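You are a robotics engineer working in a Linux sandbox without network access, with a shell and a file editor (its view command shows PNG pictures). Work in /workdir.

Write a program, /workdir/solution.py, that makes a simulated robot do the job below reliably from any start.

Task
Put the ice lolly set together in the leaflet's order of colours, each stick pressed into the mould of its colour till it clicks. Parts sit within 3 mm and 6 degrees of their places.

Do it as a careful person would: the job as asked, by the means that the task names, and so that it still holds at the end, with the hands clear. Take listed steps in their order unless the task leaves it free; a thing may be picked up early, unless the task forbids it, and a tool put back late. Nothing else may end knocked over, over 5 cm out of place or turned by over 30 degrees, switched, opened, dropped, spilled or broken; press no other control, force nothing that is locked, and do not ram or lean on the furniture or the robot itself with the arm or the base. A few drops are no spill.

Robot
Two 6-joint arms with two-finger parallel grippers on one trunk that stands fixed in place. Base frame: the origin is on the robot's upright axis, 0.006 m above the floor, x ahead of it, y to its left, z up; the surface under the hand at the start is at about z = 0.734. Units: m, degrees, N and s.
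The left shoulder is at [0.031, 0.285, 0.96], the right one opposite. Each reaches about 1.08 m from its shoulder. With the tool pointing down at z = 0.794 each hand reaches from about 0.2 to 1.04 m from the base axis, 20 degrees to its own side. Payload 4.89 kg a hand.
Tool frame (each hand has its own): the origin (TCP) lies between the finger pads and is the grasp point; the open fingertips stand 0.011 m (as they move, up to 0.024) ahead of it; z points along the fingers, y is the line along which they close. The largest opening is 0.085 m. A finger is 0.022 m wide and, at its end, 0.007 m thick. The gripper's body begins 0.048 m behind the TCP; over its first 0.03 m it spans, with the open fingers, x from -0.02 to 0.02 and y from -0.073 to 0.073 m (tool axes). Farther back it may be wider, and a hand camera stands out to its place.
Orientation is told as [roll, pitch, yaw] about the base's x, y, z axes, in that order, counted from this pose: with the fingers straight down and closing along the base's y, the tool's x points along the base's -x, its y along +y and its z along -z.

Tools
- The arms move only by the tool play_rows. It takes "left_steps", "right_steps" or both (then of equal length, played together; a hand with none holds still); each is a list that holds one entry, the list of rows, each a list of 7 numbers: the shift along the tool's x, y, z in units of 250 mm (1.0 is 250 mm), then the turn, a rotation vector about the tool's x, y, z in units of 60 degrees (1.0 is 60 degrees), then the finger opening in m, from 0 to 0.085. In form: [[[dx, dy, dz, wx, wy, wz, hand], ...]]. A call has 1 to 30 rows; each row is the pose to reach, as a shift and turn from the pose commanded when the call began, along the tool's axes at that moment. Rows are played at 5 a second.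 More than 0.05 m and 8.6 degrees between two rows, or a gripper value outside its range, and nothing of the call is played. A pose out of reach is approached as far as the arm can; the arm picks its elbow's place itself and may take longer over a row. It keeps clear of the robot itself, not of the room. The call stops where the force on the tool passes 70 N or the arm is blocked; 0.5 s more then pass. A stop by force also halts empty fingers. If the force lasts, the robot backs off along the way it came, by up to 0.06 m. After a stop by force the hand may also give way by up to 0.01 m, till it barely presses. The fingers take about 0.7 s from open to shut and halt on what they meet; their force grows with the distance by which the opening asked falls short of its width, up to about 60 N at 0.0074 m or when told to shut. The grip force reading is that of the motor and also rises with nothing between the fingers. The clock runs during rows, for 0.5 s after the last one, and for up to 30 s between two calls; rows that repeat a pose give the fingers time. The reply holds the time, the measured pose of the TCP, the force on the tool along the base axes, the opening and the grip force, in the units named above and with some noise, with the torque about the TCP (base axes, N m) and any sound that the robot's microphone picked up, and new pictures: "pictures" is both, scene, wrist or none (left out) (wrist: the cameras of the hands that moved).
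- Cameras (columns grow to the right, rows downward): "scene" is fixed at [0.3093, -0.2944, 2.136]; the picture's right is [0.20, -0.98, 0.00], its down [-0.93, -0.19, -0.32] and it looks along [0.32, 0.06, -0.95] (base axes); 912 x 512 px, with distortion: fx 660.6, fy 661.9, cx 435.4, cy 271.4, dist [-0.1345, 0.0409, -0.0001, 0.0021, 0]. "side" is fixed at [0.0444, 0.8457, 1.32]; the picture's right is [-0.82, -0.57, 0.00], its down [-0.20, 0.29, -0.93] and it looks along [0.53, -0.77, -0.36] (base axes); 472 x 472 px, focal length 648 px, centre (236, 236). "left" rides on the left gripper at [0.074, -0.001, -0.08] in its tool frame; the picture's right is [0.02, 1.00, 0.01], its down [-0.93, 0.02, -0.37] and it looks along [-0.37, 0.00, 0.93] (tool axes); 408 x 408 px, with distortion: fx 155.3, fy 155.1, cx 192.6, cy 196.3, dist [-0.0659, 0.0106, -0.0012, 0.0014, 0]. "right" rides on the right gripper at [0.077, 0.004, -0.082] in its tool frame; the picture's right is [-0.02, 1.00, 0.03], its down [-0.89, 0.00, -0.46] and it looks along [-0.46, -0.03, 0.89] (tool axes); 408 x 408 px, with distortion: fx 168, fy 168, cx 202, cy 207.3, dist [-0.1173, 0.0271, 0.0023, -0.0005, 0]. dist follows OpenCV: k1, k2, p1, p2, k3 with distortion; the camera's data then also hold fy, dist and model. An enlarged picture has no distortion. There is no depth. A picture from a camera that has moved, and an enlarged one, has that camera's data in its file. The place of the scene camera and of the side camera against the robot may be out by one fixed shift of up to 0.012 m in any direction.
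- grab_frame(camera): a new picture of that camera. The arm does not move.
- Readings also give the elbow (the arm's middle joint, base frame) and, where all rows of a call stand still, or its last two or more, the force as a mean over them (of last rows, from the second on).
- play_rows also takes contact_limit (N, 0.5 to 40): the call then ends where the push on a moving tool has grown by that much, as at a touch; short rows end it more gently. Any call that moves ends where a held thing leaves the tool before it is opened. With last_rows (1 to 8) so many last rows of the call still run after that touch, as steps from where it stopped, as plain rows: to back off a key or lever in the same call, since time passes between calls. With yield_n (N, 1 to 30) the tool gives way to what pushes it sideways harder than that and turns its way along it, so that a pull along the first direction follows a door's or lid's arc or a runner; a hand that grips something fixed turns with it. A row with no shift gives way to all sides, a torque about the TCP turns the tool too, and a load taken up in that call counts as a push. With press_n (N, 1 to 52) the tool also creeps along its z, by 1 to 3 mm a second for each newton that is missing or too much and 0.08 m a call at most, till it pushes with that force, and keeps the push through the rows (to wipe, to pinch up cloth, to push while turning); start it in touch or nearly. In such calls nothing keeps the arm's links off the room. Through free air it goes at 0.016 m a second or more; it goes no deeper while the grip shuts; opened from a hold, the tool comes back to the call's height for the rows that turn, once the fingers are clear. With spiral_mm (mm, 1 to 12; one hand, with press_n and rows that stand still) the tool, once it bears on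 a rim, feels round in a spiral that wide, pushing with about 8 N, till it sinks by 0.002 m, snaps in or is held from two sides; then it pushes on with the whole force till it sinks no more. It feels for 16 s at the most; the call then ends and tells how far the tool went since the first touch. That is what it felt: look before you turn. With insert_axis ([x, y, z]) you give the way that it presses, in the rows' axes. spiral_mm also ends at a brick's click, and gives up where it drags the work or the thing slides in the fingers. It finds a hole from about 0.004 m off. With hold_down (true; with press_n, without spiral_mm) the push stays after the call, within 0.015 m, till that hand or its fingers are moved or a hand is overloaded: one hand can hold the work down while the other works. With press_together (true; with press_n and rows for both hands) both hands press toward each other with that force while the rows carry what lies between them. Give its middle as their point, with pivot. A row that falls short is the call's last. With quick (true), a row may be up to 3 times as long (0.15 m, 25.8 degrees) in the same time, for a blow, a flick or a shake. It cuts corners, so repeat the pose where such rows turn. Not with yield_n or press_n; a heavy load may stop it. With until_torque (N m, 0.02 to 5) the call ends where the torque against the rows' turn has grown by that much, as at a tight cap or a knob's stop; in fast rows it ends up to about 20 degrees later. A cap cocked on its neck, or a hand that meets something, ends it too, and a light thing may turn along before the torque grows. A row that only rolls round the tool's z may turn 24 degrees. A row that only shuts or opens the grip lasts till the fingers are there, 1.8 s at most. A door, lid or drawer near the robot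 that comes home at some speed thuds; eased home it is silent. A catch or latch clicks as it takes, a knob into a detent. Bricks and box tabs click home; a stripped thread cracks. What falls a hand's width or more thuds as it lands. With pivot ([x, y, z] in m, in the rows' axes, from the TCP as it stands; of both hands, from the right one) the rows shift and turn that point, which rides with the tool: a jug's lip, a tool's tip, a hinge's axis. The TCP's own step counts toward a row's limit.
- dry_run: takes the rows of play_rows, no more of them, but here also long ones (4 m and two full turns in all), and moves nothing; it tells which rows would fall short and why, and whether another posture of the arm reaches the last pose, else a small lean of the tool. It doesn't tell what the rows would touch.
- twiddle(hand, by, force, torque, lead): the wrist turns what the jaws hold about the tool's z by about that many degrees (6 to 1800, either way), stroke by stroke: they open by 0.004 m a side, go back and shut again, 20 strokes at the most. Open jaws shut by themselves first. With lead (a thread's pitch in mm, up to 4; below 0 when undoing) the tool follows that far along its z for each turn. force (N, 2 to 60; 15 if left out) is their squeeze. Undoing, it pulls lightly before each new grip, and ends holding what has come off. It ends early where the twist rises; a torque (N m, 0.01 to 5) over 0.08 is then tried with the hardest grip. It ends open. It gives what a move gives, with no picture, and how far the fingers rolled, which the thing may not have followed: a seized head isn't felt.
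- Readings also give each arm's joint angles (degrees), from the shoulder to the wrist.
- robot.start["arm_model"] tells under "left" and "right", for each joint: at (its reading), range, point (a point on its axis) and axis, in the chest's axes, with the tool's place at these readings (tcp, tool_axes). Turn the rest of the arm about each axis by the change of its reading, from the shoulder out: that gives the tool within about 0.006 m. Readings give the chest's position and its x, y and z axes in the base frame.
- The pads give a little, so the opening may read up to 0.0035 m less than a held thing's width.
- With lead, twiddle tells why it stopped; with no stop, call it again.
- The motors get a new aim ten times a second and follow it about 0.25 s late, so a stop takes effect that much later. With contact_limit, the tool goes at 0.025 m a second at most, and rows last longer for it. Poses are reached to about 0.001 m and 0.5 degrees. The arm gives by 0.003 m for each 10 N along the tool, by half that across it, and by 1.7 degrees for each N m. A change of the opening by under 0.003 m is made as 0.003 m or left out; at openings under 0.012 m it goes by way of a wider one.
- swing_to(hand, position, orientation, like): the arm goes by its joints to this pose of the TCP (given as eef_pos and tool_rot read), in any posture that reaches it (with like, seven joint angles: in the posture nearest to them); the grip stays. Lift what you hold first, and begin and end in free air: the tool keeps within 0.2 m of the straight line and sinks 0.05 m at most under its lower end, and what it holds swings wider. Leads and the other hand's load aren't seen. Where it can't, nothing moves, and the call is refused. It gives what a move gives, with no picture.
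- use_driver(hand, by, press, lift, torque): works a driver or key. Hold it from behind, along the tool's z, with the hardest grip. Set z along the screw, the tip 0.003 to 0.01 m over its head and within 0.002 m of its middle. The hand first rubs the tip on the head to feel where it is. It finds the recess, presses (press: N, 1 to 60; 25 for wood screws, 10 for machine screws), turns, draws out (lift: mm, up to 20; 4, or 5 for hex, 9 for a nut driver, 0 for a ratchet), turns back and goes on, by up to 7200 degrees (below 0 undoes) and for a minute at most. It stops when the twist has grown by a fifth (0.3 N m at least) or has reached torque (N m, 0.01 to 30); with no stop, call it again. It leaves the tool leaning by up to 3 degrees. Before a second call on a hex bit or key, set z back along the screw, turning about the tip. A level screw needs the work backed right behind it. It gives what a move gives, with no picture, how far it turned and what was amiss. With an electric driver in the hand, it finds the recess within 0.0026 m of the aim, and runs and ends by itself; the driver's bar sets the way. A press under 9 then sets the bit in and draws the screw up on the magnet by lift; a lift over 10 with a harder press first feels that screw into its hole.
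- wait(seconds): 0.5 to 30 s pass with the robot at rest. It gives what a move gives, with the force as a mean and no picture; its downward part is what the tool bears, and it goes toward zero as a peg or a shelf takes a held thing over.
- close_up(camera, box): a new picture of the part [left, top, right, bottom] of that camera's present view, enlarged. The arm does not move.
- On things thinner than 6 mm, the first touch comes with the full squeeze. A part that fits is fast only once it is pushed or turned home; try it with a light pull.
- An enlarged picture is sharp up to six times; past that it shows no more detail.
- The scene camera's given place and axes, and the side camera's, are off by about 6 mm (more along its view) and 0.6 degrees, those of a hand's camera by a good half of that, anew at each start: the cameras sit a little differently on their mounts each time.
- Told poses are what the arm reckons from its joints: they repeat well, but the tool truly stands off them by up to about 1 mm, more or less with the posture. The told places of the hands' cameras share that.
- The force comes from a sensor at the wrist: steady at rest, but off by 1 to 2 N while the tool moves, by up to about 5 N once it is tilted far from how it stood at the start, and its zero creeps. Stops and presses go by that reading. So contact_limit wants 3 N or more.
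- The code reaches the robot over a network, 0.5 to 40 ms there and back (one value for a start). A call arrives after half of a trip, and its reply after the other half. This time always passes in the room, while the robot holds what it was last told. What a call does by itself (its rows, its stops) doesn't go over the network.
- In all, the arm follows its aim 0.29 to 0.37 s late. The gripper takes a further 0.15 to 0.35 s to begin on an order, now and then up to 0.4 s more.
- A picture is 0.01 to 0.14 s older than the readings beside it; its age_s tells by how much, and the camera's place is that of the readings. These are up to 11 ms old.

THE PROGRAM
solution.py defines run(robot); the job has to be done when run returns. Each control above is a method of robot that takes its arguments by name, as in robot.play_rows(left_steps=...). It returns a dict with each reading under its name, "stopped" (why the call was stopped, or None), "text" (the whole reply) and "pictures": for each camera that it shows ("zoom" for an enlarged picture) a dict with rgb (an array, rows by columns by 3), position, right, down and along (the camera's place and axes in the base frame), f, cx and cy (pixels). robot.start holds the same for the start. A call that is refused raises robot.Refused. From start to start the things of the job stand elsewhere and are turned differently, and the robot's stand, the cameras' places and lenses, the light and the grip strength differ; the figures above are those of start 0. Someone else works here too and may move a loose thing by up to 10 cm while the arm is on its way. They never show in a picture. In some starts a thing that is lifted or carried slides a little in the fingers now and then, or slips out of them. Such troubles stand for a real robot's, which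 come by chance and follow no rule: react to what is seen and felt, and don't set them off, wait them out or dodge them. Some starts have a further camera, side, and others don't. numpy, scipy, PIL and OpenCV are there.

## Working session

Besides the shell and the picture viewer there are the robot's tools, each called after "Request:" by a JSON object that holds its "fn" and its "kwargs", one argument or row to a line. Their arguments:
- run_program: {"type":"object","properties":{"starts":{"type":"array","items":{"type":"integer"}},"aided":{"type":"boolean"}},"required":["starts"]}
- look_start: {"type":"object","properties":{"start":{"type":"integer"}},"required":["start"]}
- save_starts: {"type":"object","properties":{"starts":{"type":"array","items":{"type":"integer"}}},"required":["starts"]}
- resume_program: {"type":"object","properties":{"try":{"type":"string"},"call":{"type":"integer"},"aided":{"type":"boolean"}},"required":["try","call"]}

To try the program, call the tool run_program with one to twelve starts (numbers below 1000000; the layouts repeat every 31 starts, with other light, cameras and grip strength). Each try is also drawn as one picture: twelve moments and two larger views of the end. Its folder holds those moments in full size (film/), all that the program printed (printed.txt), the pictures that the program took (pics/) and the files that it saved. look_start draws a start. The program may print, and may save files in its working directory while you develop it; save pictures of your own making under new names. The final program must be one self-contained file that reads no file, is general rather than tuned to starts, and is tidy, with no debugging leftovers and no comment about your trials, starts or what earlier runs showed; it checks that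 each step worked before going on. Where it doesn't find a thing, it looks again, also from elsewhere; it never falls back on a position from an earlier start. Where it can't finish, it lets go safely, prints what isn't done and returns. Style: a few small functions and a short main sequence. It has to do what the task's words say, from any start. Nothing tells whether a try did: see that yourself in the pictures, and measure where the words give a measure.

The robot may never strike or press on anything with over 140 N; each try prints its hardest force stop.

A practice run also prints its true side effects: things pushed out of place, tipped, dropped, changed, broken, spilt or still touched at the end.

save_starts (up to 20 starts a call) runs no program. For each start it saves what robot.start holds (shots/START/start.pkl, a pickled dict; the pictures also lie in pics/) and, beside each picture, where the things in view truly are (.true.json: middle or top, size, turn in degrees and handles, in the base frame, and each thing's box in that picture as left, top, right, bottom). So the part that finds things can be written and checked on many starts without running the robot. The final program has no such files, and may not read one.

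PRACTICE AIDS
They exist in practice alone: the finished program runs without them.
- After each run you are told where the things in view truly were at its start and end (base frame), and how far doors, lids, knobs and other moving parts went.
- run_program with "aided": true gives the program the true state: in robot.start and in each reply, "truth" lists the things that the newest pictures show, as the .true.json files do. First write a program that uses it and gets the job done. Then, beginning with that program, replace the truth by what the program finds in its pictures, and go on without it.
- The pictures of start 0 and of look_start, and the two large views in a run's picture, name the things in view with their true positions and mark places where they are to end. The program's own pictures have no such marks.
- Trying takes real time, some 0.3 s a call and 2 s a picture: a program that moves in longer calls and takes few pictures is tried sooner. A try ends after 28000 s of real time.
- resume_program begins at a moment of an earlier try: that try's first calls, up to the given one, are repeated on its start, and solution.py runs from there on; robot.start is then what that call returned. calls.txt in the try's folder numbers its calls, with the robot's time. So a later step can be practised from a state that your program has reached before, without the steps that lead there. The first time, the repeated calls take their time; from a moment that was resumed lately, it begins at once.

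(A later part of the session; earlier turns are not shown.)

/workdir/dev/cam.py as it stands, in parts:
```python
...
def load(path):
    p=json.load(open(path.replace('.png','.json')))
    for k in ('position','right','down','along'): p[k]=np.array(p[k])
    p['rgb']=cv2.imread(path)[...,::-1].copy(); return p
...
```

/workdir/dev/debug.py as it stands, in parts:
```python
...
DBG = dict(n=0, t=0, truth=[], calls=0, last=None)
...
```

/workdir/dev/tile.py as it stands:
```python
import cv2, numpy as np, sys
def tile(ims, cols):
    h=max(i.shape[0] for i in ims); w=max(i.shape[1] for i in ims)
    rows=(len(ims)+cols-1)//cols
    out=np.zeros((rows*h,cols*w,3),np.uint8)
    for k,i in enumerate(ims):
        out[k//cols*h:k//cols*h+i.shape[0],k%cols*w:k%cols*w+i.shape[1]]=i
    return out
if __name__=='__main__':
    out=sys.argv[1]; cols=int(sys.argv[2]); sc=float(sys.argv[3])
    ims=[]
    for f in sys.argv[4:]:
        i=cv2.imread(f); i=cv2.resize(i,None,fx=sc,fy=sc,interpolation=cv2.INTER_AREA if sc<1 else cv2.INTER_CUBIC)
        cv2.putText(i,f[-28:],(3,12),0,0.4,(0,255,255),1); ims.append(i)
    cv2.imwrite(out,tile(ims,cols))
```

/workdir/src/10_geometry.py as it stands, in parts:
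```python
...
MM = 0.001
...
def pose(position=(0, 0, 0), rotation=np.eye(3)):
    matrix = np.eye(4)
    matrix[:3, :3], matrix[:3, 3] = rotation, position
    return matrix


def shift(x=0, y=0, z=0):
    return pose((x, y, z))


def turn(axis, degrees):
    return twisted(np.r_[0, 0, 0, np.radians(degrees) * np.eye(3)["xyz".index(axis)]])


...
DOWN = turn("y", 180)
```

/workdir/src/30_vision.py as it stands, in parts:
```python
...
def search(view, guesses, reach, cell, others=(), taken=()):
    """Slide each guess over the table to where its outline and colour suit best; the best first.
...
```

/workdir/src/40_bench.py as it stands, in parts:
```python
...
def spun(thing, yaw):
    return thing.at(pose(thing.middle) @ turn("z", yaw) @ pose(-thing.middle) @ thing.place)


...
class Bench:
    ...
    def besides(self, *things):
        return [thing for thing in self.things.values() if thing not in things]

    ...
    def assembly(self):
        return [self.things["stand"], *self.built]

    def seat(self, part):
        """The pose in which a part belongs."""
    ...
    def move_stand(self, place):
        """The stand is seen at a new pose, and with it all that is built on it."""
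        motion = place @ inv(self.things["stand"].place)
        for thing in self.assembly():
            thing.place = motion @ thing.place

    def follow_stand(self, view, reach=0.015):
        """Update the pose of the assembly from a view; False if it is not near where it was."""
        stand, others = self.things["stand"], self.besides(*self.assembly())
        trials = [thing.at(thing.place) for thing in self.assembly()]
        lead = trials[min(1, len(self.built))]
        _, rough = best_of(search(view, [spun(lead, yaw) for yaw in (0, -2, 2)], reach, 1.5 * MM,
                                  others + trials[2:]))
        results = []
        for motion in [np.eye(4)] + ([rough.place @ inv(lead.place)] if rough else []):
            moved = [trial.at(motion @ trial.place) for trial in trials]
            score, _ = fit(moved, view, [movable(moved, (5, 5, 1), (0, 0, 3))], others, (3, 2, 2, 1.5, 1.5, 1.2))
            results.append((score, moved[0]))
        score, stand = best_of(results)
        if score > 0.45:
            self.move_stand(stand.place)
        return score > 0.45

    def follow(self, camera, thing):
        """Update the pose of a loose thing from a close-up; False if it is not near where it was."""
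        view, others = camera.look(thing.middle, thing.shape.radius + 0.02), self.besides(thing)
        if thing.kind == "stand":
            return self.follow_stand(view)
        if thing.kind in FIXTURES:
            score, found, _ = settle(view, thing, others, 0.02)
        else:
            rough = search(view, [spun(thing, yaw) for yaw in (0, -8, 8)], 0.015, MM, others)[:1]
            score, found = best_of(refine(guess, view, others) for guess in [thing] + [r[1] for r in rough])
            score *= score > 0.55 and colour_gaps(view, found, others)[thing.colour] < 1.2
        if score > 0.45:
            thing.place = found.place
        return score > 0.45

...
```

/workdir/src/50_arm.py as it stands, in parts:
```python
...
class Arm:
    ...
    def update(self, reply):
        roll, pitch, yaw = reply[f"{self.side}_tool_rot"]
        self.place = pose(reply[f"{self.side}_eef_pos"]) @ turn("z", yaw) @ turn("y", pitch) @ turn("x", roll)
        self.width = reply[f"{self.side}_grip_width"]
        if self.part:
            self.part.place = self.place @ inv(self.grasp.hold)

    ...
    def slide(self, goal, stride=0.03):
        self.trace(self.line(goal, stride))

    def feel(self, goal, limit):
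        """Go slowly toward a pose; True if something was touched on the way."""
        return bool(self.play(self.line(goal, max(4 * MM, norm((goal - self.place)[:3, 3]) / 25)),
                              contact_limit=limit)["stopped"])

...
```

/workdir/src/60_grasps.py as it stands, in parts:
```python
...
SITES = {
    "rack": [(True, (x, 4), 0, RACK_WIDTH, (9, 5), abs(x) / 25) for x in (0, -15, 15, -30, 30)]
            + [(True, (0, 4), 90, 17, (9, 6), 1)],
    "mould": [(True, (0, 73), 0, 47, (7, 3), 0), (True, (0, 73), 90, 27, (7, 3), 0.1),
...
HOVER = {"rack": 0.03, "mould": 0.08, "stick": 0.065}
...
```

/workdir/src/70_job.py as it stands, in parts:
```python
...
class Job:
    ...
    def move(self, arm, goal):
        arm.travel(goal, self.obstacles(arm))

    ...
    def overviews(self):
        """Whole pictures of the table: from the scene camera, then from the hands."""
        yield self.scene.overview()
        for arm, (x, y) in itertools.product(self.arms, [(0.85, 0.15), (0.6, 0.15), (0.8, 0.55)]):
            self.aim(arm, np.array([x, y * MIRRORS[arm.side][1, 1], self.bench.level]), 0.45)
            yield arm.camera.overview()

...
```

```bash
cd /workdir && cat src/70_job.py dev/debug.py dev/build.sh
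```

```text
# ---------------------------------------------------------------- the job

def offset(part, seat):
    """How far a part's top is from where it would be on its seat, in the seat's axes."""
    top = (0, 0, part.shape.highs[:, 2].max())
    return (part.outward(top) - part.at(seat).outward(top)) @ seat[:3, :3]


class Job:
    def __init__(self, robot):
        self.arms = [Arm(robot, side) for side in MIRRORS]
        self.scene, self.bench = Camera(robot, "scene"), Bench(level=0.74)
        self.shunned = []

    def other(self, arm):
        return self.arms[arm is self.arms[0]]

    def obstacles(self, arm):
        return self.bench.obstacles() + [gripper(self.other(arm).place, self.other(arm).width)]

    def move(self, arm, goal):
        arm.travel(goal, self.obstacles(arm))

    def park(self, *arms):
        for arm in arms:
            self.move(arm, arm.home)

    # ------------------------------------------------------------ looking

    def aim(self, arm, point, distance, roll=0):
        """Bring an open hand's camera to look down at a point from a distance."""
        self.park(self.other(arm))
        toward = point - MIRRORS[arm.side][:3, :3] @ SHOULDER
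        heading, sight = np.degrees(np.arctan2(toward[1], toward[0])), (arm.camera.mount @ shift(z=distance))[:3, 3]
        for lean in range(0, 60, 5):
            place = pose(point) @ turn("z", heading) @ turn("y", -lean) @ turn("z", roll) @ DOWN @ pose(-sight)
            if strain(arm.side, place) < 0.5:
                arm.opening = WIDE_OPEN
                return self.move(arm, place)
        raise Trouble(f"the {arm.side} camera can't be brought to look there")

    def overviews(self):
        """Whole pictures of the table: from the scene camera, then from the hands."""
        yield self.scene.overview()
        for arm, (x, y) in itertools.product(self.arms, [(0.85, 0.15), (0.6, 0.15), (0.8, 0.55)]):
            self.aim(arm, np.array([x, y * MIRRORS[arm.side][1, 1], self.bench.level]), 0.45)
            yield arm.camera.overview()

    def find_fixtures(self):
        """Find the large things that are not known. Gives their matches."""
        bench, matches = self.bench, []
        for overview in self.overviews():
            for kind in [kind for kind in FIXTURES if kind not in bench.things]:
                if result := bench.find_fixture(overview, kind):
                    bench.things[kind], bench.size = result[0], bench.size or result[0].size
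                    matches += settle(result[1][0].view, result[0], bench.besides(result[0]), 0.004, 0.01)[2]
                    if "board" in kind:
                        balance(matches[-1].view, result[0])
            if all(kind in bench.things for kind in FIXTURES):
                return matches
        raise Trouble(f"the {bench.missing()[0]} is not to be seen")

    def sight_pads(self, arm):
        """Matches of a hand's own finger pads, whose place is known, in its camera."""
        view = arm.camera.look(apply(arm.place, np.array([0, 0, -0.008])), 0.07)
        view.fingers = []
        known = Thing("pads", arm.place, shape=Shape(pads(arm.width / MM), spacing=1.0))
        trials = [known.at(known.place @ shift(y=y, z=z)) for y in (-4 * MM, 0, 4 * MM) for z in (-6 * MM, 0, 6 * MM)]
        score, matches = best_of(fit([trial], view, [movable([trial], 5, 0.5, view.place)], [],
                                     (6, 4, 3, 2, 1.5, 1, 0.7)) for trial in trials)
        return [found._replace(thing=known) for found in matches if score > 0.4]

    def calibrate(self):
        """Find the large things in all cameras, and so the cameras' errors, the table and the set's size."""
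        bench = self.bench = Bench(self.bench.level)
        self.park(*self.arms)
        matches, freedoms = self.find_fixtures(), [mounting(self.scene, 15, 1)]
        for arm, own in zip(self.arms, (["mould board", "rack"], ["stick board"])):
            for kinds, roll in ((own, 0), (["stand"], -45), (["stand"], 45)):
                middle = bench.things[kinds[0]].middle
                self.aim(arm, middle, 0.33, roll)
                view = arm.camera.look(middle, 0.21)
                for thing in map(bench.things.get, kinds):
                    _, seen, _ = settle(view, thing, bench.besides(thing), 0.05, 0.05)
                    matches += fit([seen], view, [movable([seen], 10, 2), resizable([seen], 0.03)], [])[1]
                    if "board" in thing.kind:
                        balance(view, seen)
                freedoms.append(standpoint(view, 0.6, 0.1))
            matches += self.sight_pads(arm)
            freedoms.append(mounting(arm.camera, 4, 0.5))
        matches = [m._replace(thing=bench.things.get(m.thing.kind, m.thing)) for m in matches]
        leaflet, kit = bench.things["leaflet"], bench.besides(bench.things["leaflet"])
        for thing in kit:
            thing.size = bench.size
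        freedoms += [movable([thing], (40, 40, 0), (0, 0, 5)) for thing in bench.besides()]
        freedoms += [movable([bench.things["rack"]], (0, 0, 4), 2), movable(bench.besides(), (0, 0, 20), 0),
                     resizable(kit, 0.03), resizable([leaflet], 0.03), movable([leaflet], 0, 3)]
        adjust(freedoms, (60, 40, 20, 10, 5, 3, 2, 1.5, 1, 1), lambda reach: matches)
        if min(agreement([found], 1.5 * MM) for found in matches) < 0.4:
            raise Trouble("the cameras disagree about where things stand")
        bench.level, bench.size, bench.size_doubt = bench.things["stand"].place[2, 3], kit[0].size, 0

    def read_leaflet(self):
        """Read the order of the colours, with the scene camera or else with a hand's."""
        bench, arm = self.bench, self.arms[1]
        bench.order = read_order(self.scene, bench.things["leaflet"])
        if not bench.order:
            self.aim(arm, bench.things["leaflet"].outward((0.15, 0.06, 0)), 0.35)
            bench.order = read_order(arm.camera, bench.things["leaflet"])
            self.park(arm)
        if not bench.order:
            raise Trouble("the leaflet can't be read")
        for camera in [self.scene] + [arm.camera for arm in self.arms]:
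            camera.hues = bench.order

    def survey(self, needed):
        """With the hands out of the way, check on all things and search for those that are gone."""
        bench = self.bench
        self.park(*self.arms)
        for thing in bench.besides(*bench.built):
            if not bench.follow(self.scene, thing):
                if thing.kind == "stand" and bench.built:
                    self.find_assembly()
                else:
                    del bench.things[str(thing)]
        self.find_fixtures()
        self.park(*self.arms)
        if not bench.order:
            self.read_leaflet()
        for overview in self.overviews() if bench.missing() else ():
            bench.find_parts(overview)
            if needed in bench.things:
                break
        if needed not in bench.things:
            raise Trouble(f"the {needed} is not to be seen")

    def find_assembly(self):
        """Find the stand again after it was moved with parts on it."""
        bench, before = self.bench, self.bench.things["stand"].place
        for overview in self.overviews():
            guesses = [spun(bench.things["rack"], yaw) for yaw in range(-60, 61, 3)]
            for _, guess in search(overview, guesses, 0.2, 3 * MM)[:6:2]:
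                bench.move_stand(guess.place @ inv(bench.things["rack"].place) @ before)
                if bench.follow(overview.camera, bench.things["stand"]):
                    return
                bench.move_stand(before)
        raise Trouble("the stand is not to be seen")

    def look_at_held(self, arm):
        """See how the held part sits between the fingers."""
        part, results = arm.part, []
        view = arm.camera.look(part.middle, part.shape.radius + 0.01)
        pivot = arm.place @ shift(z=fingertip(arm.width) - 0.01)
        for slip in (np.eye(4), turn("y", -10), turn("y", 10), shift(-0.005), shift(0.005), shift(z=0.007)):
            trial = part.at(pivot @ slip @ inv(pivot) @ part.place)
            freedom = movable([trial], (4, 0.4, 4), (1.5, 10, 1.5), pivot)
            results.append((fit([trial], view, [freedom], self.bench.besides(part))[0] - 0.03 * bool(results), trial))
        score, seen = best_of(results)
        if score < 0.4:
            raise Trouble(f"the {part} is not seen between the fingers")
        part.place, arm.grasp = seen.place, arm.grasp._replace(hold=inv(seen.place) @ arm.place)

    # ------------------------------------------------------------ handling

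    def approach(self, arm, place):
        """Bring the open hand to where it sees what it is to grip at a pose."""
        for back in (0.07, 0.09, 0.11, 0.14, 0.18):
            if clearance(gripper(place @ shift(z=-back), WIDE_OPEN), self.obstacles(arm), 0.016) > 0.015:
                break
        if clearance(gripper(arm.place, WIDE_OPEN), self.obstacles(arm), 0.01) < 5 * MM:
            arm.slide(arm.place @ shift(z=-0.05))
        arm.opening = WIDE_OPEN
        self.move(arm, place @ shift(z=-back))
        if arm.width < WIDE_OPEN - 5 * MM:
            arm.play([arm.place] * 3)

    def grip(self, arm, part, grasp):
        place = part.place @ grasp.hold
        arm.opening = grasp.width + 2 * finger_room(place, grasp.width, self.obstacles(arm))[1]
        arm.trace(arm.line(place @ shift(z=-norm((place - arm.place)[:3, 3]))))
        if arm.width > arm.opening + 4 * MM:
            arm.play([arm.place] * 2)
        arm.slide(place @ shift(z=-0.035))
        if arm.feel(place, 6) and norm((place - arm.place)[:3, 3]) > 2.5 * MM:
            arm.slide(arm.place @ shift(z=-0.06))
            raise Trouble(f"the fingers met something on the way to the {part}")
        arm.close_on(part, grasp)

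    def pick(self, part):
        """Take a part up from where it lies. Gives the arm that holds it."""
        arm, grasp = plan_pick(self.bench, self.arms, part, self.shunned)
        for _ in range(3):
            self.park(self.other(arm))
            self.approach(arm, part.place @ grasp.hold)
            planned = arm, part.place @ grasp.hold
            if not self.bench.follow(arm.camera, part):
                self.shunned.append(grasp)
                raise Trouble(f"the {part} is not where it was")
            arm, grasp = plan_pick(self.bench, self.arms, part, self.shunned)
            if arm is planned[0] and rows_between(planned[1], part.place @ grasp.hold, 0.01) < 2:
                self.shunned.append(grasp)
                self.grip(arm, part, grasp)
                self.shunned.pop()
                return arm
        raise Trouble(f"the {part} looks different from each side")

    def hand_over(self, giver):
        """Pass the held part to the other hand, which takes its other end. Gives that arm."""
        taker, part = self.other(giver), giver.part
        grasp, place = plan_hand_over(self.bench, giver, taker)
        self.move(giver, place @ giver.grasp.hold)
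        self.look_at_held(giver)
        self.approach(taker, part.place @ grasp.hold)
        view = taker.camera.look(part.middle, 0.07)
        score, seen = refine(part, view, [gripper(giver.place, giver.width)])
        if score < 0.5:
            raise Trouble(f"the {part} is not seen in the other hand")
        part.place = seen.place
        self.grip(taker, part, grasp)
        giver.let_go()
        self.park(giver)
        return taker

    def can_seat(self, arm):
        """Whether the held part is better seated as it is held than after further hand-overs."""
        cost = best_seating(self.bench, arm.side, arm.part, [arm.grasp])[0]
        best = best_seating(self.bench, arm.side, arm.part, grasps(arm.part.kind, self.bench.size))[0]
        return cost < best + 2.5 * HAND_OVER_COST or arm.part.kind == "rack"

    def hover(self, arm):
        """Bring the held part over its seat, looking at both. Gives the seat."""
        bench, part = self.bench, arm.part
        _, choice = best_seating(bench, arm.side, part, [arm.grasp])
        if not choice:
            raise Trouble(f"the {part} can't be seated as it is held")
        way_round, above = inv(bench.seat(part)) @ choice[1], shift(z=HOVER[part.kind])
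        self.move(arm, above @ choice[1] @ arm.grasp.hold)
        self.look_at_held(arm)
        view = arm.camera.look(part.at(choice[1]).middle, 0.2 if part.kind == "rack" else 0.12)
        if not bench.follow_stand(view):
            self.park(arm)
            self.find_assembly()
            return None
        if part.kind == "stick":
            mould = bench.things[f"{part.colour} mould"]
            fit([mould], view, [movable([mould], (0.5, 0.5, 0), (0, 0, 1))], bench.besides(mould), (2, 1.5, 1))
        return bench.seat(part) @ way_round

    def insert(self, arm):
        """Lower the held part into its seat, feeling round for it if it lands on an edge."""
        part = arm.part
        lead, slack = {"rack": (0.022, 2 * MM), "mould": (0.068, 2 * MM), "stick": (0.013, 5 * MM)}[part.kind]
        for x, y in ((0, 0), (0, 0), (0, 0), (1, 0), (-1, 0), (0, 1), (0, -1)):
            if (seat := self.hover(arm)) is not None:
                place = seat @ shift(1.2 * MM * x, 1.2 * MM * y) @ arm.grasp.hold
                arm.slide(shift(z=HOVER[part.kind] - 5 * MM) @ place)
                arm.slide(shift(z=lead) @ place, 0.015)
                touched = arm.feel(shift(z=-4 * MM) @ place, 5)
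                if offset(part, seat)[2] < slack:
                    return seat
                arm.slide(shift(z=HOVER[part.kind]) @ place, 0.015)
        raise Trouble(f"the {part} does not go in")

    def press(self, arm):
        """Press the held stick down, harder each time; True once it clicks."""
        down = (-arm.place[2, :3]).tolist()
        return any("snap" in str(arm.play([arm.place] * 6, press_n=force, insert_axis=down).get("heard"))
                   for force in (28, 40, 52))

    def put_in(self, name):
        """Take a part to its seat and see that it sits there."""
        bench, part = self.bench, self.bench.things[name]
        arm = self.pick(part)
        arm.slide(shift(z=0.07) @ arm.place, 0.012)
        for _ in range(4):
            if not self.can_seat(arm):
                arm = self.hand_over(arm)
        seat = self.insert(arm)
        clicked = part.kind != "stick" or self.press(arm)
        arm.let_go(seating_room(bench, part, arm.grasp, seat)[1])
        part.place = bench.seat(part)
        if not (self.seen_seated(arm.camera, part) and clicked):
            raise Trouble(f"the {part} is not home")
        bench.built.append(part)

    def seen_seated(self, camera, part):
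        bench = self.bench
        view = camera.look(part.middle, 0.2 if part.kind == "rack" else 0.1)
        if not bench.follow_stand(view):
            return False
        seat = part.place = bench.seat(part)
        score, _ = fit([part], view, [movable([part], 2, 2)], bench.besides(part))
        if score < 0.45 or norm(offset(part, seat)) > 2.5 * MM:
            return False
        twist = twist_of(inv(seat) @ part.place)
        part.place = seat @ twisted(np.r_[offset(part, seat)[:2], 0, 0, 0, twist[5]])
        return True

    def set_down(self, arm):
        """Put what a hand holds on a free spot of the table."""
        bench, part = self.bench, arm.part
        spots = np.array([(x, y * MIRRORS[arm.side][1, 1], bench.level + 0.01)
                          for x in (0.55, 0.5, 0.6) for y in np.arange(0.05, 0.45, 0.05)])
        spot = max(spots, key=lambda spot: min(thing.gap(spot[None], 0.16) for thing in bench.besides(part)))
        place = pose(spot) @ DOWN
        place = shift(z=bench.level - part.at(place @ inv(arm.grasp.hold)).points[:, 2].min()) @ place
        self.park(self.other(arm))
        self.move(arm, shift(z=0.04) @ place)
        arm.feel(shift(z=-0.01) @ place, 4)
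        arm.let_go(0.012)

    def free_hands(self):
        for arm in self.arms:
            if arm.part:
                self.set_down(arm)

    def attempt(self, what, step, recover, tries):
        """Try a step, with a recovery before each further try; True once it has worked."""
        for attempt in range(tries):
            try:
                if attempt:
                    self.free_hands()
                    recover()
                step()
                return True
            except Trouble as trouble:
                print(f"{what}: {trouble}")
        return False

    def install(self, name):
        def step():
            if name not in self.bench.things:
                self.survey(name)
            self.put_in(name)
        self.shunned = []
        return self.attempt(name, step, lambda: self.survey(name), 6)


def run(robot):
    job = Job(robot)
    undone = ["rack"] + [f"{colour} {kind}" for kind in RESTS for colour in HUES]
    if (job.attempt("calibration", job.calibrate, lambda: None, 4)
            and job.attempt("survey", lambda: job.survey("rack"), lambda: None, 3) and job.install("rack")):
        undone.remove("rack")
        for kind, colour in itertools.product(RESTS, job.bench.order):
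            if (kind == "mould" or f"{colour} mould" not in undone) and job.install(f"{colour} {kind}"):
                undone.remove(f"{colour} {kind}")
    job.attempt("letting go", lambda: (job.free_hands(), job.park(*job.arms)), lambda: None, 3)
    print("Not done: " + ", ".join(undone) if undone else "The set is put together.")


# ================= debugging hooks (dev only)
import os, pickle, time, traceback
np.set_printoptions(precision=1, suppress=True, linewidth=200)
DBG = dict(n=0, t=0, truth=[], calls=0, last=None)
def log(*a): print(f"[{DBG['t']:.0f} #{DBG['calls']}]", *a, flush=True)
def shot(view, things, others, text):
    k = 1.5 if view.raw.shape[1] < 500 else 1
    im = cv2.resize(np.uint8(view.raw * 255), None, fx=k, fy=k, interpolation=cv2.INTER_CUBIC)
    for t in things:
        sh = view.visible(t, [o for o in [*things, *others] if o is not t])
        for p in (view.project(t.outward(t.shape.points[sh])) + .5) * k - .5:
            cv2.circle(im, (int(p[0] * 16), int(p[1] * 16)), 10, (255, 0, 255) if t.colour not in ('purple', 'red') else (0, 255, 255), -1, cv2.LINE_AA, 4)
    if k == 1: im = im[:, 150:-150].copy()
    DBG['n'] += 1; text = f"{DBG['n']} {view.camera.name} {text}"
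    cv2.putText(im, text, (3, 16), 0, 0.55, (0, 0, 0), 3); cv2.putText(im, text, (3, 16), 0, 0.55, (255, 255, 255), 1)
    cv2.imwrite(f"d{DBG['n']:03d}.jpg", im[..., ::-1]); return f"d{DBG['n']}"
def terr(t):
    c = [x for x in DBG['truth'] if x['name'].endswith(t.kind)]
    if not c: return ''
    x = min(c, key=lambda x: norm(x['centre'] - t.middle))
    return f"err {(t.middle - x['centre']) * 1000} tilt {np.degrees(np.arccos(min(1, t.place[2, 2]))):.0f}/{x['tilt']}"
class Spy:
    def __init__(s, r): s.r = r; s.start = r.start; s.Refused = r.Refused
    def __getattr__(s, n):
        def f(**k):
            o = getattr(s.r, n)(**k); DBG['calls'] += 1; DBG['t'] = o.get('time', DBG['t']); DBG['last'] = o
            if o.get('truth'): DBG['truth'] = o['truth']
            if n == 'play_rows':
                side = 'left' if 'left_steps' in k else 'right'; F = np.array(o[side + '_wrist_force'])
                if o['stopped'] or o.get('heard') or norm(F) > 9 or 'press_n' in k:
                    log('  .', side, {a: b for a, b in k.items() if a in ('press_n', 'contact_limit')}, np.array(o[side + '_eef_pos']) * 1000, 'F', F, 'g', o[side + '_grip_width'], (o['stopped'] or '')[:90], o.get('heard') or '')
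            return o
        return f
def wrap(owner, name, after=None, before=None):
    g = globals() if owner is None else None
    f = g[name] if g else getattr(owner, name)
    def w(*a, **k):
        s = before(*a) if before else None
        r = f(*a, **k)
        if after: after(r, s, *a)
        return r
    if g: g[name] = w
    else: setattr(owner, name, w)
def desc(g): return f"{'top' if g.top else 'low'} w{g.width * 1000:.0f} lean {slant(g.hold):.0f} cost {g.cost:.1f}"
wrap(Camera, 'close_up', lambda r, s, *a: DBG.update(view=r, best=0))
wrap(None, 'fit', lambda r, s, *a: DBG.update(best=max(DBG['best'], r[0]), fit=r[0]))
wrap(None, 'adjust', lambda r, s, f, reaches, m: reaches[0] > 50 and log('cal', [(x.view.camera.name[0], x.thing.kind[:7], round(float(agreement([x], .0015)), 2)) for x in m(0)]))
wrap(Bench, 'find_fixture', lambda r, s, b, ov, kind: log('fixture', kind, bool(r), round(DBG['best'], 2), r and shot(DBG['view'], [r[0]], [], kind)))
wrap(Bench, 'name_parts', lambda r, s, b, found, cols: found and log('found', [(str(p), round(float(sc), 2), round(float(g[p.colour]), 1)) for sc, p, g in found]))
wrap(Bench, 'follow', lambda r, s, b, cam, t: (cam.arm or not r) and log('follow', cam.name, t, bool(r), round(DBG['best'], 2), 'moved', (t.middle - s) * 1000, terr(t), shot(DBG['view'], [t], b.besides(t), f'follow {t}')), lambda b, cam, t: t.middle)
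wrap(Bench, 'follow_stand', lambda r, s, b, v: log(' stand', bool(r), round(DBG['best'], 2), 'moved', (b.things['stand'].middle - s) * 1000, shot(v, b.assembly(), b.besides(*b.assembly()), 'stand')), lambda b, v: b.things['stand'].middle)
wrap(None, 'plan_pick', lambda r, s, b, arms, p, sh: log('plan', p, r[0].side, desc(r[1]), 'slant %.0f' % slant(p.place @ r[1].hold), 'room', np.array(finger_room(p.place @ r[1].hold, r[1].width, b.obstacles())) * (1, 1000), '%.1fs' % (time.process_time() - s)), lambda *a: time.process_time())
wrap(None, 'plan_hand_over', lambda r, s, b, g, t: log('hand over', desc(r[0]), 'slants %.0f %.0f' % (slant(r[1] @ g.grasp.hold), slant(r[1] @ r[0].hold)), '%.1fs' % (time.process_time() - s)), lambda *a: time.process_time())
wrap(Job, 'look_at_held', lambda r, s, j, arm: log(' held', round(DBG['best'], 2), 'slid', twist_of(inv(arm.grasp.hold) @ s) * ([1000] * 3 + [57.3] * 3), terr(arm.part), shot(DBG['view'], [arm.part], j.bench.besides(arm.part), 'held')), lambda j, arm: arm.grasp.hold)
wrap(Job, 'grip', lambda r, s, j, arm, p, g: log(' gripped %.1f/%.1f' % (arm.width * 1000, g.width * 1000)), lambda j, arm, p, g: j.other(arm).part and log(' taker sees', round(DBG['best'], 2), twist_of(inv(p.place) @ j.other(arm).place @ inv(j.other(arm).grasp.hold)) * ([1000] * 3 + [57.3] * 3), terr(p), shot(DBG['view'], [p], [gripper(j.other(arm).place, j.other(arm).width)], 'taker')))
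wrap(Arm, 'feel', lambda r, s, arm, *a: arm.part and log(' feel', r, offset(arm.part, JOB[0].bench.seat(arm.part)) * 1000))
wrap(Job, 'press', lambda r, s, j, arm, *a: log(' press', r, offset(arm.part, j.bench.seat(arm.part)) * 1000))
wrap(None, 'offset', lambda r, s, *a: DBG.update(off=r))
wrap(Job, 'seen_seated', lambda r, s, j, cam, p: log('SEATED' if r else 'NOT SEATED', p, round(DBG['fit'], 2), DBG['off'] * 1000, terr(p), shot(DBG['view'], [p], j.bench.besides(p), 'seated')))
JOB = []
wrap(Job, '__init__', lambda r, s, j, *a: JOB.append(j))
def dump(j, name): pickle.dump(dict(level=j.bench.level, size=j.bench.size, order=j.bench.order, built=[str(t) for t in j.bench.built], things={k: (t.kind, t.place, t.size, t.colour) for k, t in j.bench.things.items()}, cams={c.name: (c.error, c.gains, c.mount) for c in [j.scene] + [a.camera for a in j.arms]}), open(name, 'wb'))
wrap(Job, 'survey', lambda r, s, j, *a: (log('surveyed, missing', j.bench.missing(), 'level %.4f size %.4f' % (j.bench.level, j.bench.size)), dump(j, f"bench{DBG['calls']:04d}.pkl")))
plain_run = run
def run(robot):
    try: plain_run(Spy(robot))
    except Exception: print(traceback.format_exc())
    log('cpu', time.process_time())
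#!/bin/bash
cd /workdir; cat src/*.py > solution.py; [ "$1" = dbg ] && cat dev/debug.py >> solution.py; python3 -c "import solution" && wc -l solution.py
```

```bash
cd /workdir && python3 - <<'E'
p='src/50_arm.py'
s=open(p).read()
s=s.replace('''        self.place = pose(reply[f"{self.side}_eef_pos"]) @ turn("z", yaw) @ turn("y", pitch) @ turn("x", roll)
''','''        self.place = pose(reply[f"{self.side}_eef_pos"]) @ turn("z", yaw) @ turn("y", pitch) @ turn("x", roll) @ DOWN
''')
open(p,'w').write(s)
E
dev/build.sh dbg
```

```text
1539 solution.py
```

Request:
{"fn": "run_program", "kwargs": {
  "starts": [12],
  "aided": true
}}

```text
start 12: the program ran to its end; ended at 230 s after 207 calls; force stops 0; side effects: none; picture: runs/013_start12/film.png
truly, at the start (base frame, m): lolly stand middle [0.726, -0.041, 0.777], turned 28.0 degrees; lolly rack middle [0.796, 0.37, 0.757], turned 11.0 degrees; lolly mould middle [0.819, 0.281, 0.781], turned -79.0 degrees; lolly mould middle [0.777, 0.101, 0.775], turned -88.0 degrees; lolly mould middle [0.688, 0.225, 0.781], turned 167.0 degrees; lolly mould middle [0.891, 0.115, 0.745], turned -97.0 degrees; lolly mould middle [1.09, 0.272, 0.775], turned 71.0 degrees; lolly mould middle [0.755, 0.194, 0.781], turned -79.0 degrees; lolly stick middle [0.916, -0.065, 0.748], turned 180.0 degrees; lolly stick middle [0.679, -0.313, 0.754], turned -101.0 degrees; lolly stick middle [0.92, -0.403, 0.748], turned -166.0 degrees; lolly stick middle [0.687, -0.177, 0.748], turned -16.0 degrees; lolly stick middle [0.806, -0.226, 0.784], turned -82.0 degrees; lolly stick middle [0.815, -0.298, 0.784], turned -82.0 degrees; mould board middle [0.814, 0.285, 0.756], turned -79.0 degrees; stick board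 middle [0.806, -0.263, 0.756], turned -82.0 degrees
truly, at the end (base frame, m): lolly stand middle [0.726, -0.041, 0.777], turned 28.0 degrees; lolly rack middle [0.509, 0.128, 0.737], turned -18.0 degrees; lolly mould middle [0.819, 0.281, 0.781], turned -79.0 degrees; lolly mould middle [0.777, 0.101, 0.775], turned -88.0 degrees; lolly mould middle [0.688, 0.225, 0.781], turned 167.0 degrees; lolly mould middle [0.891, 0.115, 0.745], turned -97.0 degrees; lolly mould middle [1.09, 0.272, 0.775], turned 71.0 degrees; lolly mould middle [0.755, 0.194, 0.781], turned -79.0 degrees; lolly stick middle [0.916, -0.065, 0.748], turned 180.0 degrees; lolly stick middle [0.679, -0.313, 0.754], turned -101.0 degrees; lolly stick middle [0.92, -0.403, 0.748], turned -166.0 degrees; lolly stick middle [0.687, -0.177, 0.748], turned -16.0 degrees; lolly stick middle [0.806, -0.226, 0.784], turned -82.0 degrees; lolly stick middle [0.815, -0.298, 0.784], turned -82.0 degrees
0/0 d26
[148 #104]  stand False 0 moved [0. 0. 0.] d27
[155 #108]  stand True 0.79 moved [0. 0. 0.] d28
rack: the rack does not go in
[159 #109]   . left {} [499.2  98.6 794. ] F [ 0.6 -0.8  0.6] g 0.0493 stopped in row 18 (left hand): the held thing left the tool; the commanded pose is now the 
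rack: the rack slipped out of the fingers
[163 #111] follow scene rack False 0.09 moved [0. 0. 0.] err [ 0.2 -1.7 43.9] tilt 1/0 d29
[163 #114]  stand True 0.79 moved [-0.  0.  0.] d30
[163 #129] fixture rack True 0.68 d31
[163 #129] surveyed, missing [] level 0.7326 size 0.9996
[163 #129] plan rack left top w58 lean 0 cost 0.0 slant 1 room [0. 6.] 0.3s
[171 #131] follow left rack False 0.34 moved [0. 0. 0.] err [ 0.1 -1.1 16.1] tilt 1/0 d32
rack: the rack is not where it was
[175 #135]  stand True 0.79 moved [ 0. -0. -0.] d33
[175 #150] surveyed, missing [] level 0.7326 size 0.9996
[175 #150] plan rack right top w58 lean 0 cost 0.0 slant 2 room [0. 6.] 0.3s
[185 #153] follow right rack True 0.6 moved [ 1.7 -1.4 -5.1] err [ 2.  -2.5  5.4] tilt 2/0 d34
[185 #153] plan rack right top w58 lean 0 cost 0.4 slant 2 room [0. 6.] 0.4s
[191 #157]  gripped 58.0/58.0
[193 #158]   . right {} [500.2  97.6 823.5] F [ 0.   0.2 -1.1] g 0.0495 stopped in row 6 (right hand): the held thing left the tool; the commanded pose is now the 
rack: the rack slipped out of the fingers
[199 #163]  stand True 0.79 moved [-0. -0.  0.] d35
[199 #177] follow scene rack False 0.25 moved [0. 0. 0.] err [ -8.4 -30.5  72. ] tilt 2/0 d36
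[199 #179] fixture rack True 0.65 d37
[199 #179] surveyed, missing [] level 0.7326 size 0.9996
[199 #179] plan rack right top w58 lean 0 cost 0.0 slant 0 room [0. 6.] 0.4s
[210 #182] follow right rack False 0.25 moved [0. 0. 0.] err [-0.  -1.6 16.3] tilt 0/0 d38
rack: the rack is not where it was
[216 #187]  stand True 0.79 moved [-0.  0.  0.] d39
[216 #202] surveyed, missing [] level 0.7326 size 0.9996
[216 #202] plan rack left top w58 lean 0 cost 0.6 slant 3 room [0. 6.] 0.4s
[223 #204] follow left rack True 0.49 moved [-1.1 -0.6 -5.2] err [-0.9 -1.9  5.7] tilt 3/0 d40
[223 #204] plan rack left top w58 lean 0 cost 1.0 slant 3 room [0. 6.] 0.5s
[225 #206] follow left rack True 0.94 moved [ 0.8  1.  -5.7] err [-0.1 -0.9  0. ] tilt 0/0 d41
rack: no hand can get at the rack
Not done: rack, red mould, orange mould, yellow mould, green mould, blue mould, purple mould, red stick, orange stick, yellow stick, green stick, blue stick, purple stick
[230 #207] cpu 40.045247979
```

```bash
cd /workdir && head -c 6000 runs/013_start12/printed.txt; ls runs/013_start12
```

```text
[6 #4] fixture rack True 0.83 d1
[6 #5] fixture mould board True 0.69 d2
[6 #6] fixture leaflet True 0.57 d3
[6 #7] fixture stand True 0.83 d4
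[6 #8] fixture stick board True 0.63 d5
[35 #24] cal [('s', 'rack', 0.87), ('s', 'mould b', 0.74), ('s', 'leaflet', 0.68), ('s', 'stand', 0.9), ('s', 'stick b', 0.73), ('l', 'mould b', 0.5), ('l', 'rack', 0.89), ('l', 'stand', 0.65), ('l', 'stand', 0.82), ('l', 'pads', 0.78), ('r', 'stick b', 0.64), ('r', 'stand', 0.68), ('r', 'stand', 0.76), ('r', 'pads', 0.45)]
[40 #29]  stand True 0.79 moved [0.  0.  0.3] d6
[42 #46] found [('green mould', 0.77, 0.1), ('blue mould', 0.84, 0.0), ('purple mould', 0.83, 0.1), ('red mould', 0.86, 0.2), ('orange mould', 0.83, 0.2), ('yellow mould', 0.83, 0.1)]
[42 #46] found [('orange stick', 0.8, 0.3), ('green stick', 0.85, 0.0), ('blue stick', 0.94, 0.0), ('yellow stick', 0.88, 0.1), ('red stick', 0.78, 0.1), ('purple stick', 0.86, 0.1)]
[42 #46] surveyed, missing [] level 0.7326 size 0.9996
[42 #46] plan rack left top w58 lean 0 cost 0.0 slant 0 room [0. 6.] 0.2s
[58 #48] follow left rack True 0.88 moved [ 0.3 -1.   0.3] err [ 0.6 -1.   0.2] tilt 0/0 d7
[58 #48] plan rack left top w58 lean 0 cost 0.0 slant 0 room [0. 6.] 0.1s
[64 #52]  gripped 58.0/58.0
[70 #55]  held 0.73 slid [ 0.9 -0.2  1.3  0.2  0.1 -0. ] err [-0.3 -0.7  0.1] tilt 0/0 d8
[70 #56]  stand False 0 moved [0. 0. 0.] d9
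[76 #60]  stand True 0.79 moved [-0.1 -3.   0.2] d10
[83 #63]  held 0.75 slid [-0.4 -0.   1.6 -0.2  0.2  0.1] err [-0.2 -0.9 -0.1] tilt 0/0 d11
[83 #64]  stand False 0 moved [0. 0. 0.] d12
[89 #68]  stand True 0.79 moved [-0.  -3.   0.2] d13
[96 #71]  held 0.74 slid [-0.4  0.  -0.3 -0.  -0.  -0.1] err [ 0.2 -0.9 -0.3] tilt 0/0 d14
[96 #72]  stand False 0 moved [0. 0. 0.] d15
[102 #76]  stand True 0.79 moved [-0.   0.   0.1] d16
[109 #79]  held 0.75 slid [-0.1  0.1  0.2 -0.1 -0.1 -0. ] err [ 0.1 -0.7 -0.5] tilt 1/1 d17
[109 #80]  stand False 0 moved [0. 0. 0.] d18
[116 #84]  stand True 0.79 moved [-0.   0.   0.1] d19
[122 #87]  held 0.73 slid [-0.  -0.1 -0.2  0.2  0.7  0. ] err [-0.  -0.7 -0.5] tilt 1/0 d20
[122 #88]  stand False 0 moved [0. 0. 0.] d21
[129 #92]  stand True 0.79 moved [-0.   0.   0.1] d22
[135 #95]  held 0.74 slid [-0.  -0.   0.5  0.1  0.  -0. ] err [-0.2 -0.6 -0.1] tilt 0/0 d23
[135 #96]  stand False 0 moved [0. 0. 0.] d24
[142 #100]  stand True 0.79 moved [-0.  -3.   0.1] d25
[148 #103]  held 0.74 slid [-0.1 -0.  -0.3 -0.1 -0.   0.1] err [ 0.7 -0.5 -0.2] tilt 0/0 d26
[148 #104]  stand False 0 moved [0. 0. 0.] d27
[155 #108]  stand True 0.79 moved [0. 0. 0.] d28
rack: the rack does not go in
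[159 #109]   . left {} [499.2  98.6 794. ] F [ 0.6 -0.8  0.6] g 0.0493 stopped in row 18 (left hand): the held thing left the tool; the commanded pose is now the 
rack: the rack slipped out of the fingers
[163 #111] follow scene rack False 0.09 moved [0. 0. 0.] err [ 0.2 -1.7 43.9] tilt 1/0 d29
[163 #114]  stand True 0.79 moved [-0.  0.  0.] d30
[163 #129] fixture rack True 0.68 d31
[163 #129] surveyed, missing [] level 0.7326 size 0.9996
[163 #129] plan rack left top w58 lean 0 cost 0.0 slant 1 room [0. 6.] 0.3s
[171 #131] follow left rack False 0.34 moved [0. 0. 0.] err [ 0.1 -1.1 16.1] tilt 1/0 d32
rack: the rack is not where it was
[175 #135]  stand True 0.79 moved [ 0. -0. -0.] d33
[175 #150] surveyed, missing [] level 0.7326 size 0.9996
[175 #150] plan rack right top w58 lean 0 cost 0.0 slant 2 room [0. 6.] 0.3s
[185 #153] follow right rack True 0.6 moved [ 1.7 -1.4 -5.1] err [ 2.  -2.5  5.4] tilt 2/0 d34
[185 #153] plan rack right top w58 lean 0 cost 0.4 slant 2 room [0. 6.] 0.4s
[191 #157]  gripped 58.0/58.0
[193 #158]   . right {} [500.2  97.6 823.5] F [ 0.   0.2 -1.1] g 0.0495 stopped in row 6 (right hand): the held thing left the tool; the commanded pose is now the 
rack: the rack slipped out of the fingers
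[199 #163]  stand True 0.79 moved [-0. -0.  0.] d35
[199 #177] follow scene rack False 0.25 moved [0. 0. 0.] err [ -8.4 -30.5  72. ] tilt 2/0 d36
[199 #179] fixture rack True 0.65 d37
[199 #179] surveyed, missing [] level 0.7326 size 0.9996
[199 #179] plan rack right top w58 lean 0 cost 0.0 slant 0 room [0. 6.] 0.4s
[210 #182] follow right rack False 0.25 moved [0. 0. 0.] err [-0.  -1.6 16.3] tilt 0/0 d38
rack: the rack is not where it was
[216 #187]  stand True 0.79 moved [-0.  0.  0.] d39
[216 #202] surveyed, missing [] level 0.7326 size 0.9996
[216 #202] plan rack left top w58 lean 0 cost 0.6 slant 3 room [0. 6.] 0.4s
[223 #204] follow left rack True 0.49 moved [-1.1 -0.6 -5.2] err [-0.9 -1.9  5.7] tilt 3/0 d40
[223 #204] plan rack left top w58 lean 0 cost 1.0 slant 3 room [0. 6.] 0.5s
[225 #206] follow left rack True 0.94 moved [ 0.8  1.  -5.7] err [-0.1 -0.9  0. ] tilt 0/0 d41
rack: no hand can get at the rack
Not done: rack, red mould, orange mould, yellow mould, green mould, blue mould, purple mould, red stick, orange stick, yellow stick, green stick, blue stick, purple stick
[230 #207] cpu 40.045247979
bench0046.pkl
bench0129.pkl
bench0150.pkl
bench0179.pkl
bench0202.pkl
calls.txt
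d001.jpg
d002.jpg
d003.jpg
d004.jpg
d005.jpg
d006.jpg
d007.jpg
d008.jpg
d009.jpg
d010.jpg
d011.jpg
d012.jpg
d013.jpg
d014.jpg
d015.jpg
d016.jpg
d017.jpg
d018.jpg
d019.jpg
d020.jpg
d021.jpg
d022.jpg
d023.jpg
d024.jpg
d025.jpg
d026.jpg
d027.jpg
d028.jpg
d029.jpg
d030.jpg
d031.jpg
d032.jpg
d033.jpg
d034.jpg
d035.jpg
d036.jpg
d037.jpg
d038.jpg
d039.jpg
d040.jpg
d041.jpg
film
film.png
pics
printed.txt
solution.py
```

```bash
cd /workdir && rm -f v/*.jpg; cd runs/013_start12; python3 ../../dev/tile.py ../../v/a.jpg 3 1 d007.jpg d008.jpg d009.jpg d010.jpg d029.jpg d031.jpg
```

```text
(no output)
```

View /workdir/v/a.jpg

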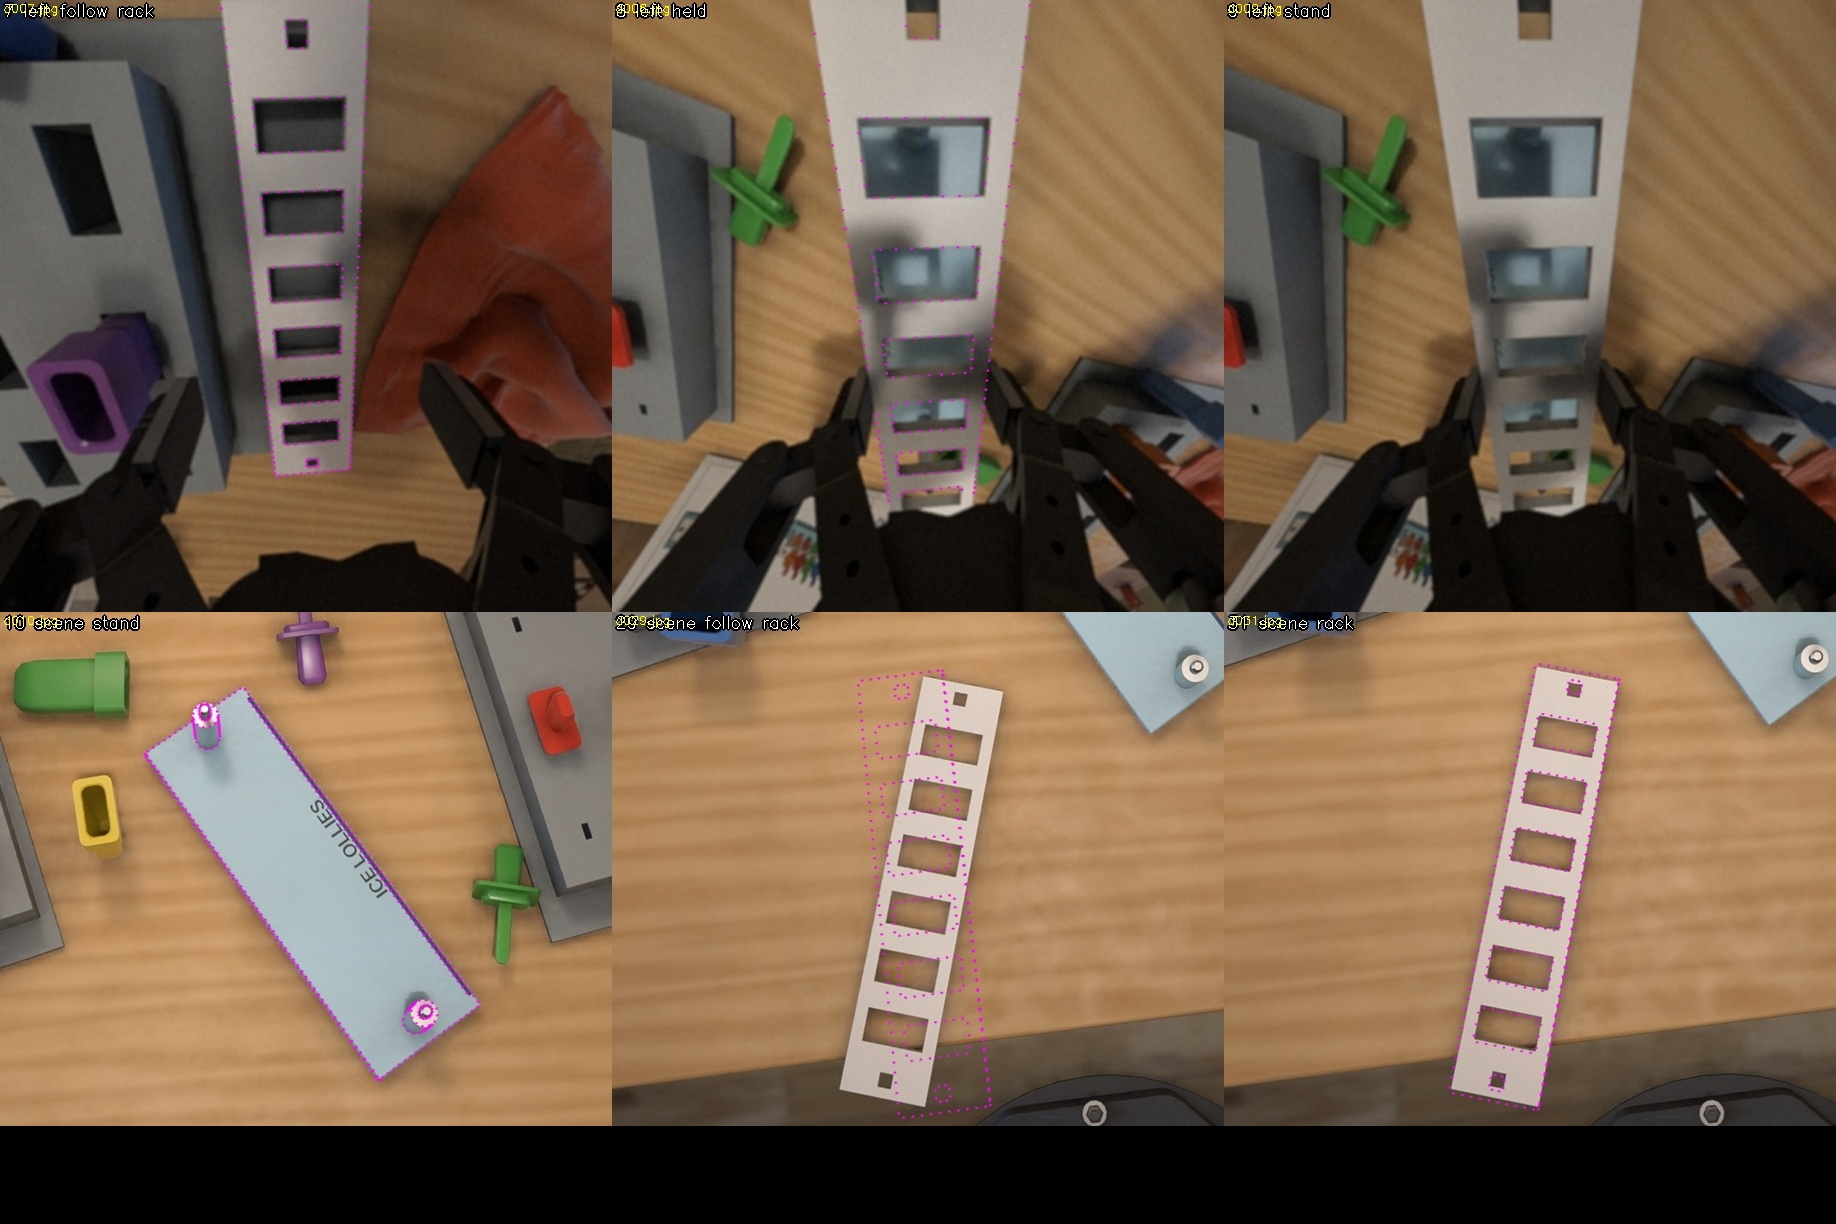

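```bash
cd /workdir && python3 - <<'E'
import re
def sub(p,a,b,n=1):
    s=open(p).read(); assert s.count(a)>=1,(p,a); open(p,'w').write(s.replace(a,b) if n==0 else s.replace(a,b,n))
sub('src/70_job.py','''        way_round, above = inv(bench.seat(part)) @ choice[1], shift(z=HOVER[part.kind])
        self.move(arm, above @ choice[1] @ arm.grasp.hold)
''','''        way_round, aside = inv(bench.seat(part)) @ choice[1], 0.11 * (part.kind == "rack")
        lookouts = [choice[1] @ shift(0, y, HOVER[part.kind] + aside / 3) @ arm.grasp.hold for y in (-aside, aside)]
        self.move(arm, min(lookouts, key=lambda place: norm((place - arm.home)[:3, 3])))
''')
sub('src/70_job.py','''                arm.slide(shift(z=HOVER[part.kind] - 5 * MM) @ place)
                arm.slide(shift(z=lead) @ place, 0.015)
                touched = arm.feel(''','''                self.move(arm, shift(z=HOVER[part.kind] - 5 * MM) @ place)
                arm.slide(shift(z=lead) @ place, 0.015)
                arm.feel(''')
sub('src/70_job.py','''        bench, before = self.bench, self.bench.things["stand"].place
        for overview in self.overviews():
            guesses = [spun(bench.things["rack"], yaw) for yaw in range(-60, 61, 3)]
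            for _, guess in search(overview, guesses, 0.2, 3 * MM)[:6:2]:
                bench.move_stand(guess.place @ inv(bench.things["rack"].place) @ before)
''','''        bench, before, lead = self.bench, self.bench.things["stand"].place, self.bench.assembly()[:2][-1]
        for overview in self.overviews():
            for _, guess in search(overview, [spun(lead, yaw) for yaw in range(-60, 61, 3)], 0.2, 3 * MM)[:6:2]:
                bench.move_stand(guess.place @ inv(lead.place) @ before)
''')
sub('src/70_job.py','''                if thing.kind == "stand" and bench.built:
''','''                if thing.kind == "stand":
''')
sub('src/70_job.py','Find the stand again after it was moved with parts on it.','Find the stand, with what is built on it, after it was moved.')
sub('src/40_bench.py','''        stand, others = self.things["stand"], self.besides(*self.assembly())
''','''        others = self.besides(*self.assembly())
''')
sub('src/60_grasps.py','RACK_WIDTH, (9, 5), abs(x)','RACK_WIDTH, (9, 5, 3), abs(x)')
sub('src/60_grasps.py','17, (9, 6), 1)','17, (9, 6, 3), 1)')
sub('dev/debug.py','''def log(*a): print(f"[{DBG['t']:.0f} #{DBG['calls']}]", *a, flush=True)''','''import builtins
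def log(*a):
    with open('log.txt', 'a') as f: builtins.print(f"[{DBG['t']:.0f} #{DBG['calls']}]", *a, file=f)
def print(*a):
    log('!!', *a)
    if a[0].startswith(('Not done', 'The set', 'Trace')): builtins.print(a[0][-600:])''')
E
cat > dev/sub.py <<'E'
def sub(p,a,b,n=1):
    p = p if '/' in p else [f'src/{x}' for x in __import__('os').listdir('src') if p in x][0]
    s=open(p).read(); assert s.count(a)>=1,(p,a); open(p,'w').write(s.replace(a,b) if n==0 else s.replace(a,b,n))
E
dev/build.sh dbg; python3 - <<'E'
import json,glob
for s in range(31):
    s=45 if s==14 else s
    T=json.load(open(glob.glob(f'/workdir/shots/{s}/pics/*scene.true.json')[0] if glob.glob(f'/workdir/shots/{s}/pics/*scene.true.json') else glob.glob(f'/workdir/shots/{s}/*scene*.true.json')[0]))
    T=T if isinstance(T,list) else T.get('things',T)
    if s==0: print(T[0])
    g=lambda n:[t for t in T if t['name'].endswith(n)]
    k='middle' if 'middle' in T[0] else 'centre'
    st=g('stand')[0]; r=g('rack')[0]; b=g('mould board')[0]
    print(s,'stand',st[k][:2],round(st.get('yaw',0)),'rack dz',round((r[k][2]-b[k][2])*1000),'lying m',sum(t['tilt']>20 for t in g('mould')),'s',sum(t['tilt']>20 for t in g('stick')))
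E
```

```text
1544 solution.py
{'name': 'lolly stand', 'centre': [0.695, -0.17, 0.776], 'size': [0.276, 0.086, 0.084], 'yaw': 135.0, 'tilt': 0, 'foot_top_z': [0.734, 0.818], 'box': [351, 253, 477, 351]}
0 stand [0.695, -0.17] 135 rack dz 1 lying m 1 s 4
1 stand [0.78, 0.087] -96 rack dz 1 lying m 0 s 4Traceback (most recent call last):
  File "<stdin>", line 9, in <module>
IndexError: list index out of range
```

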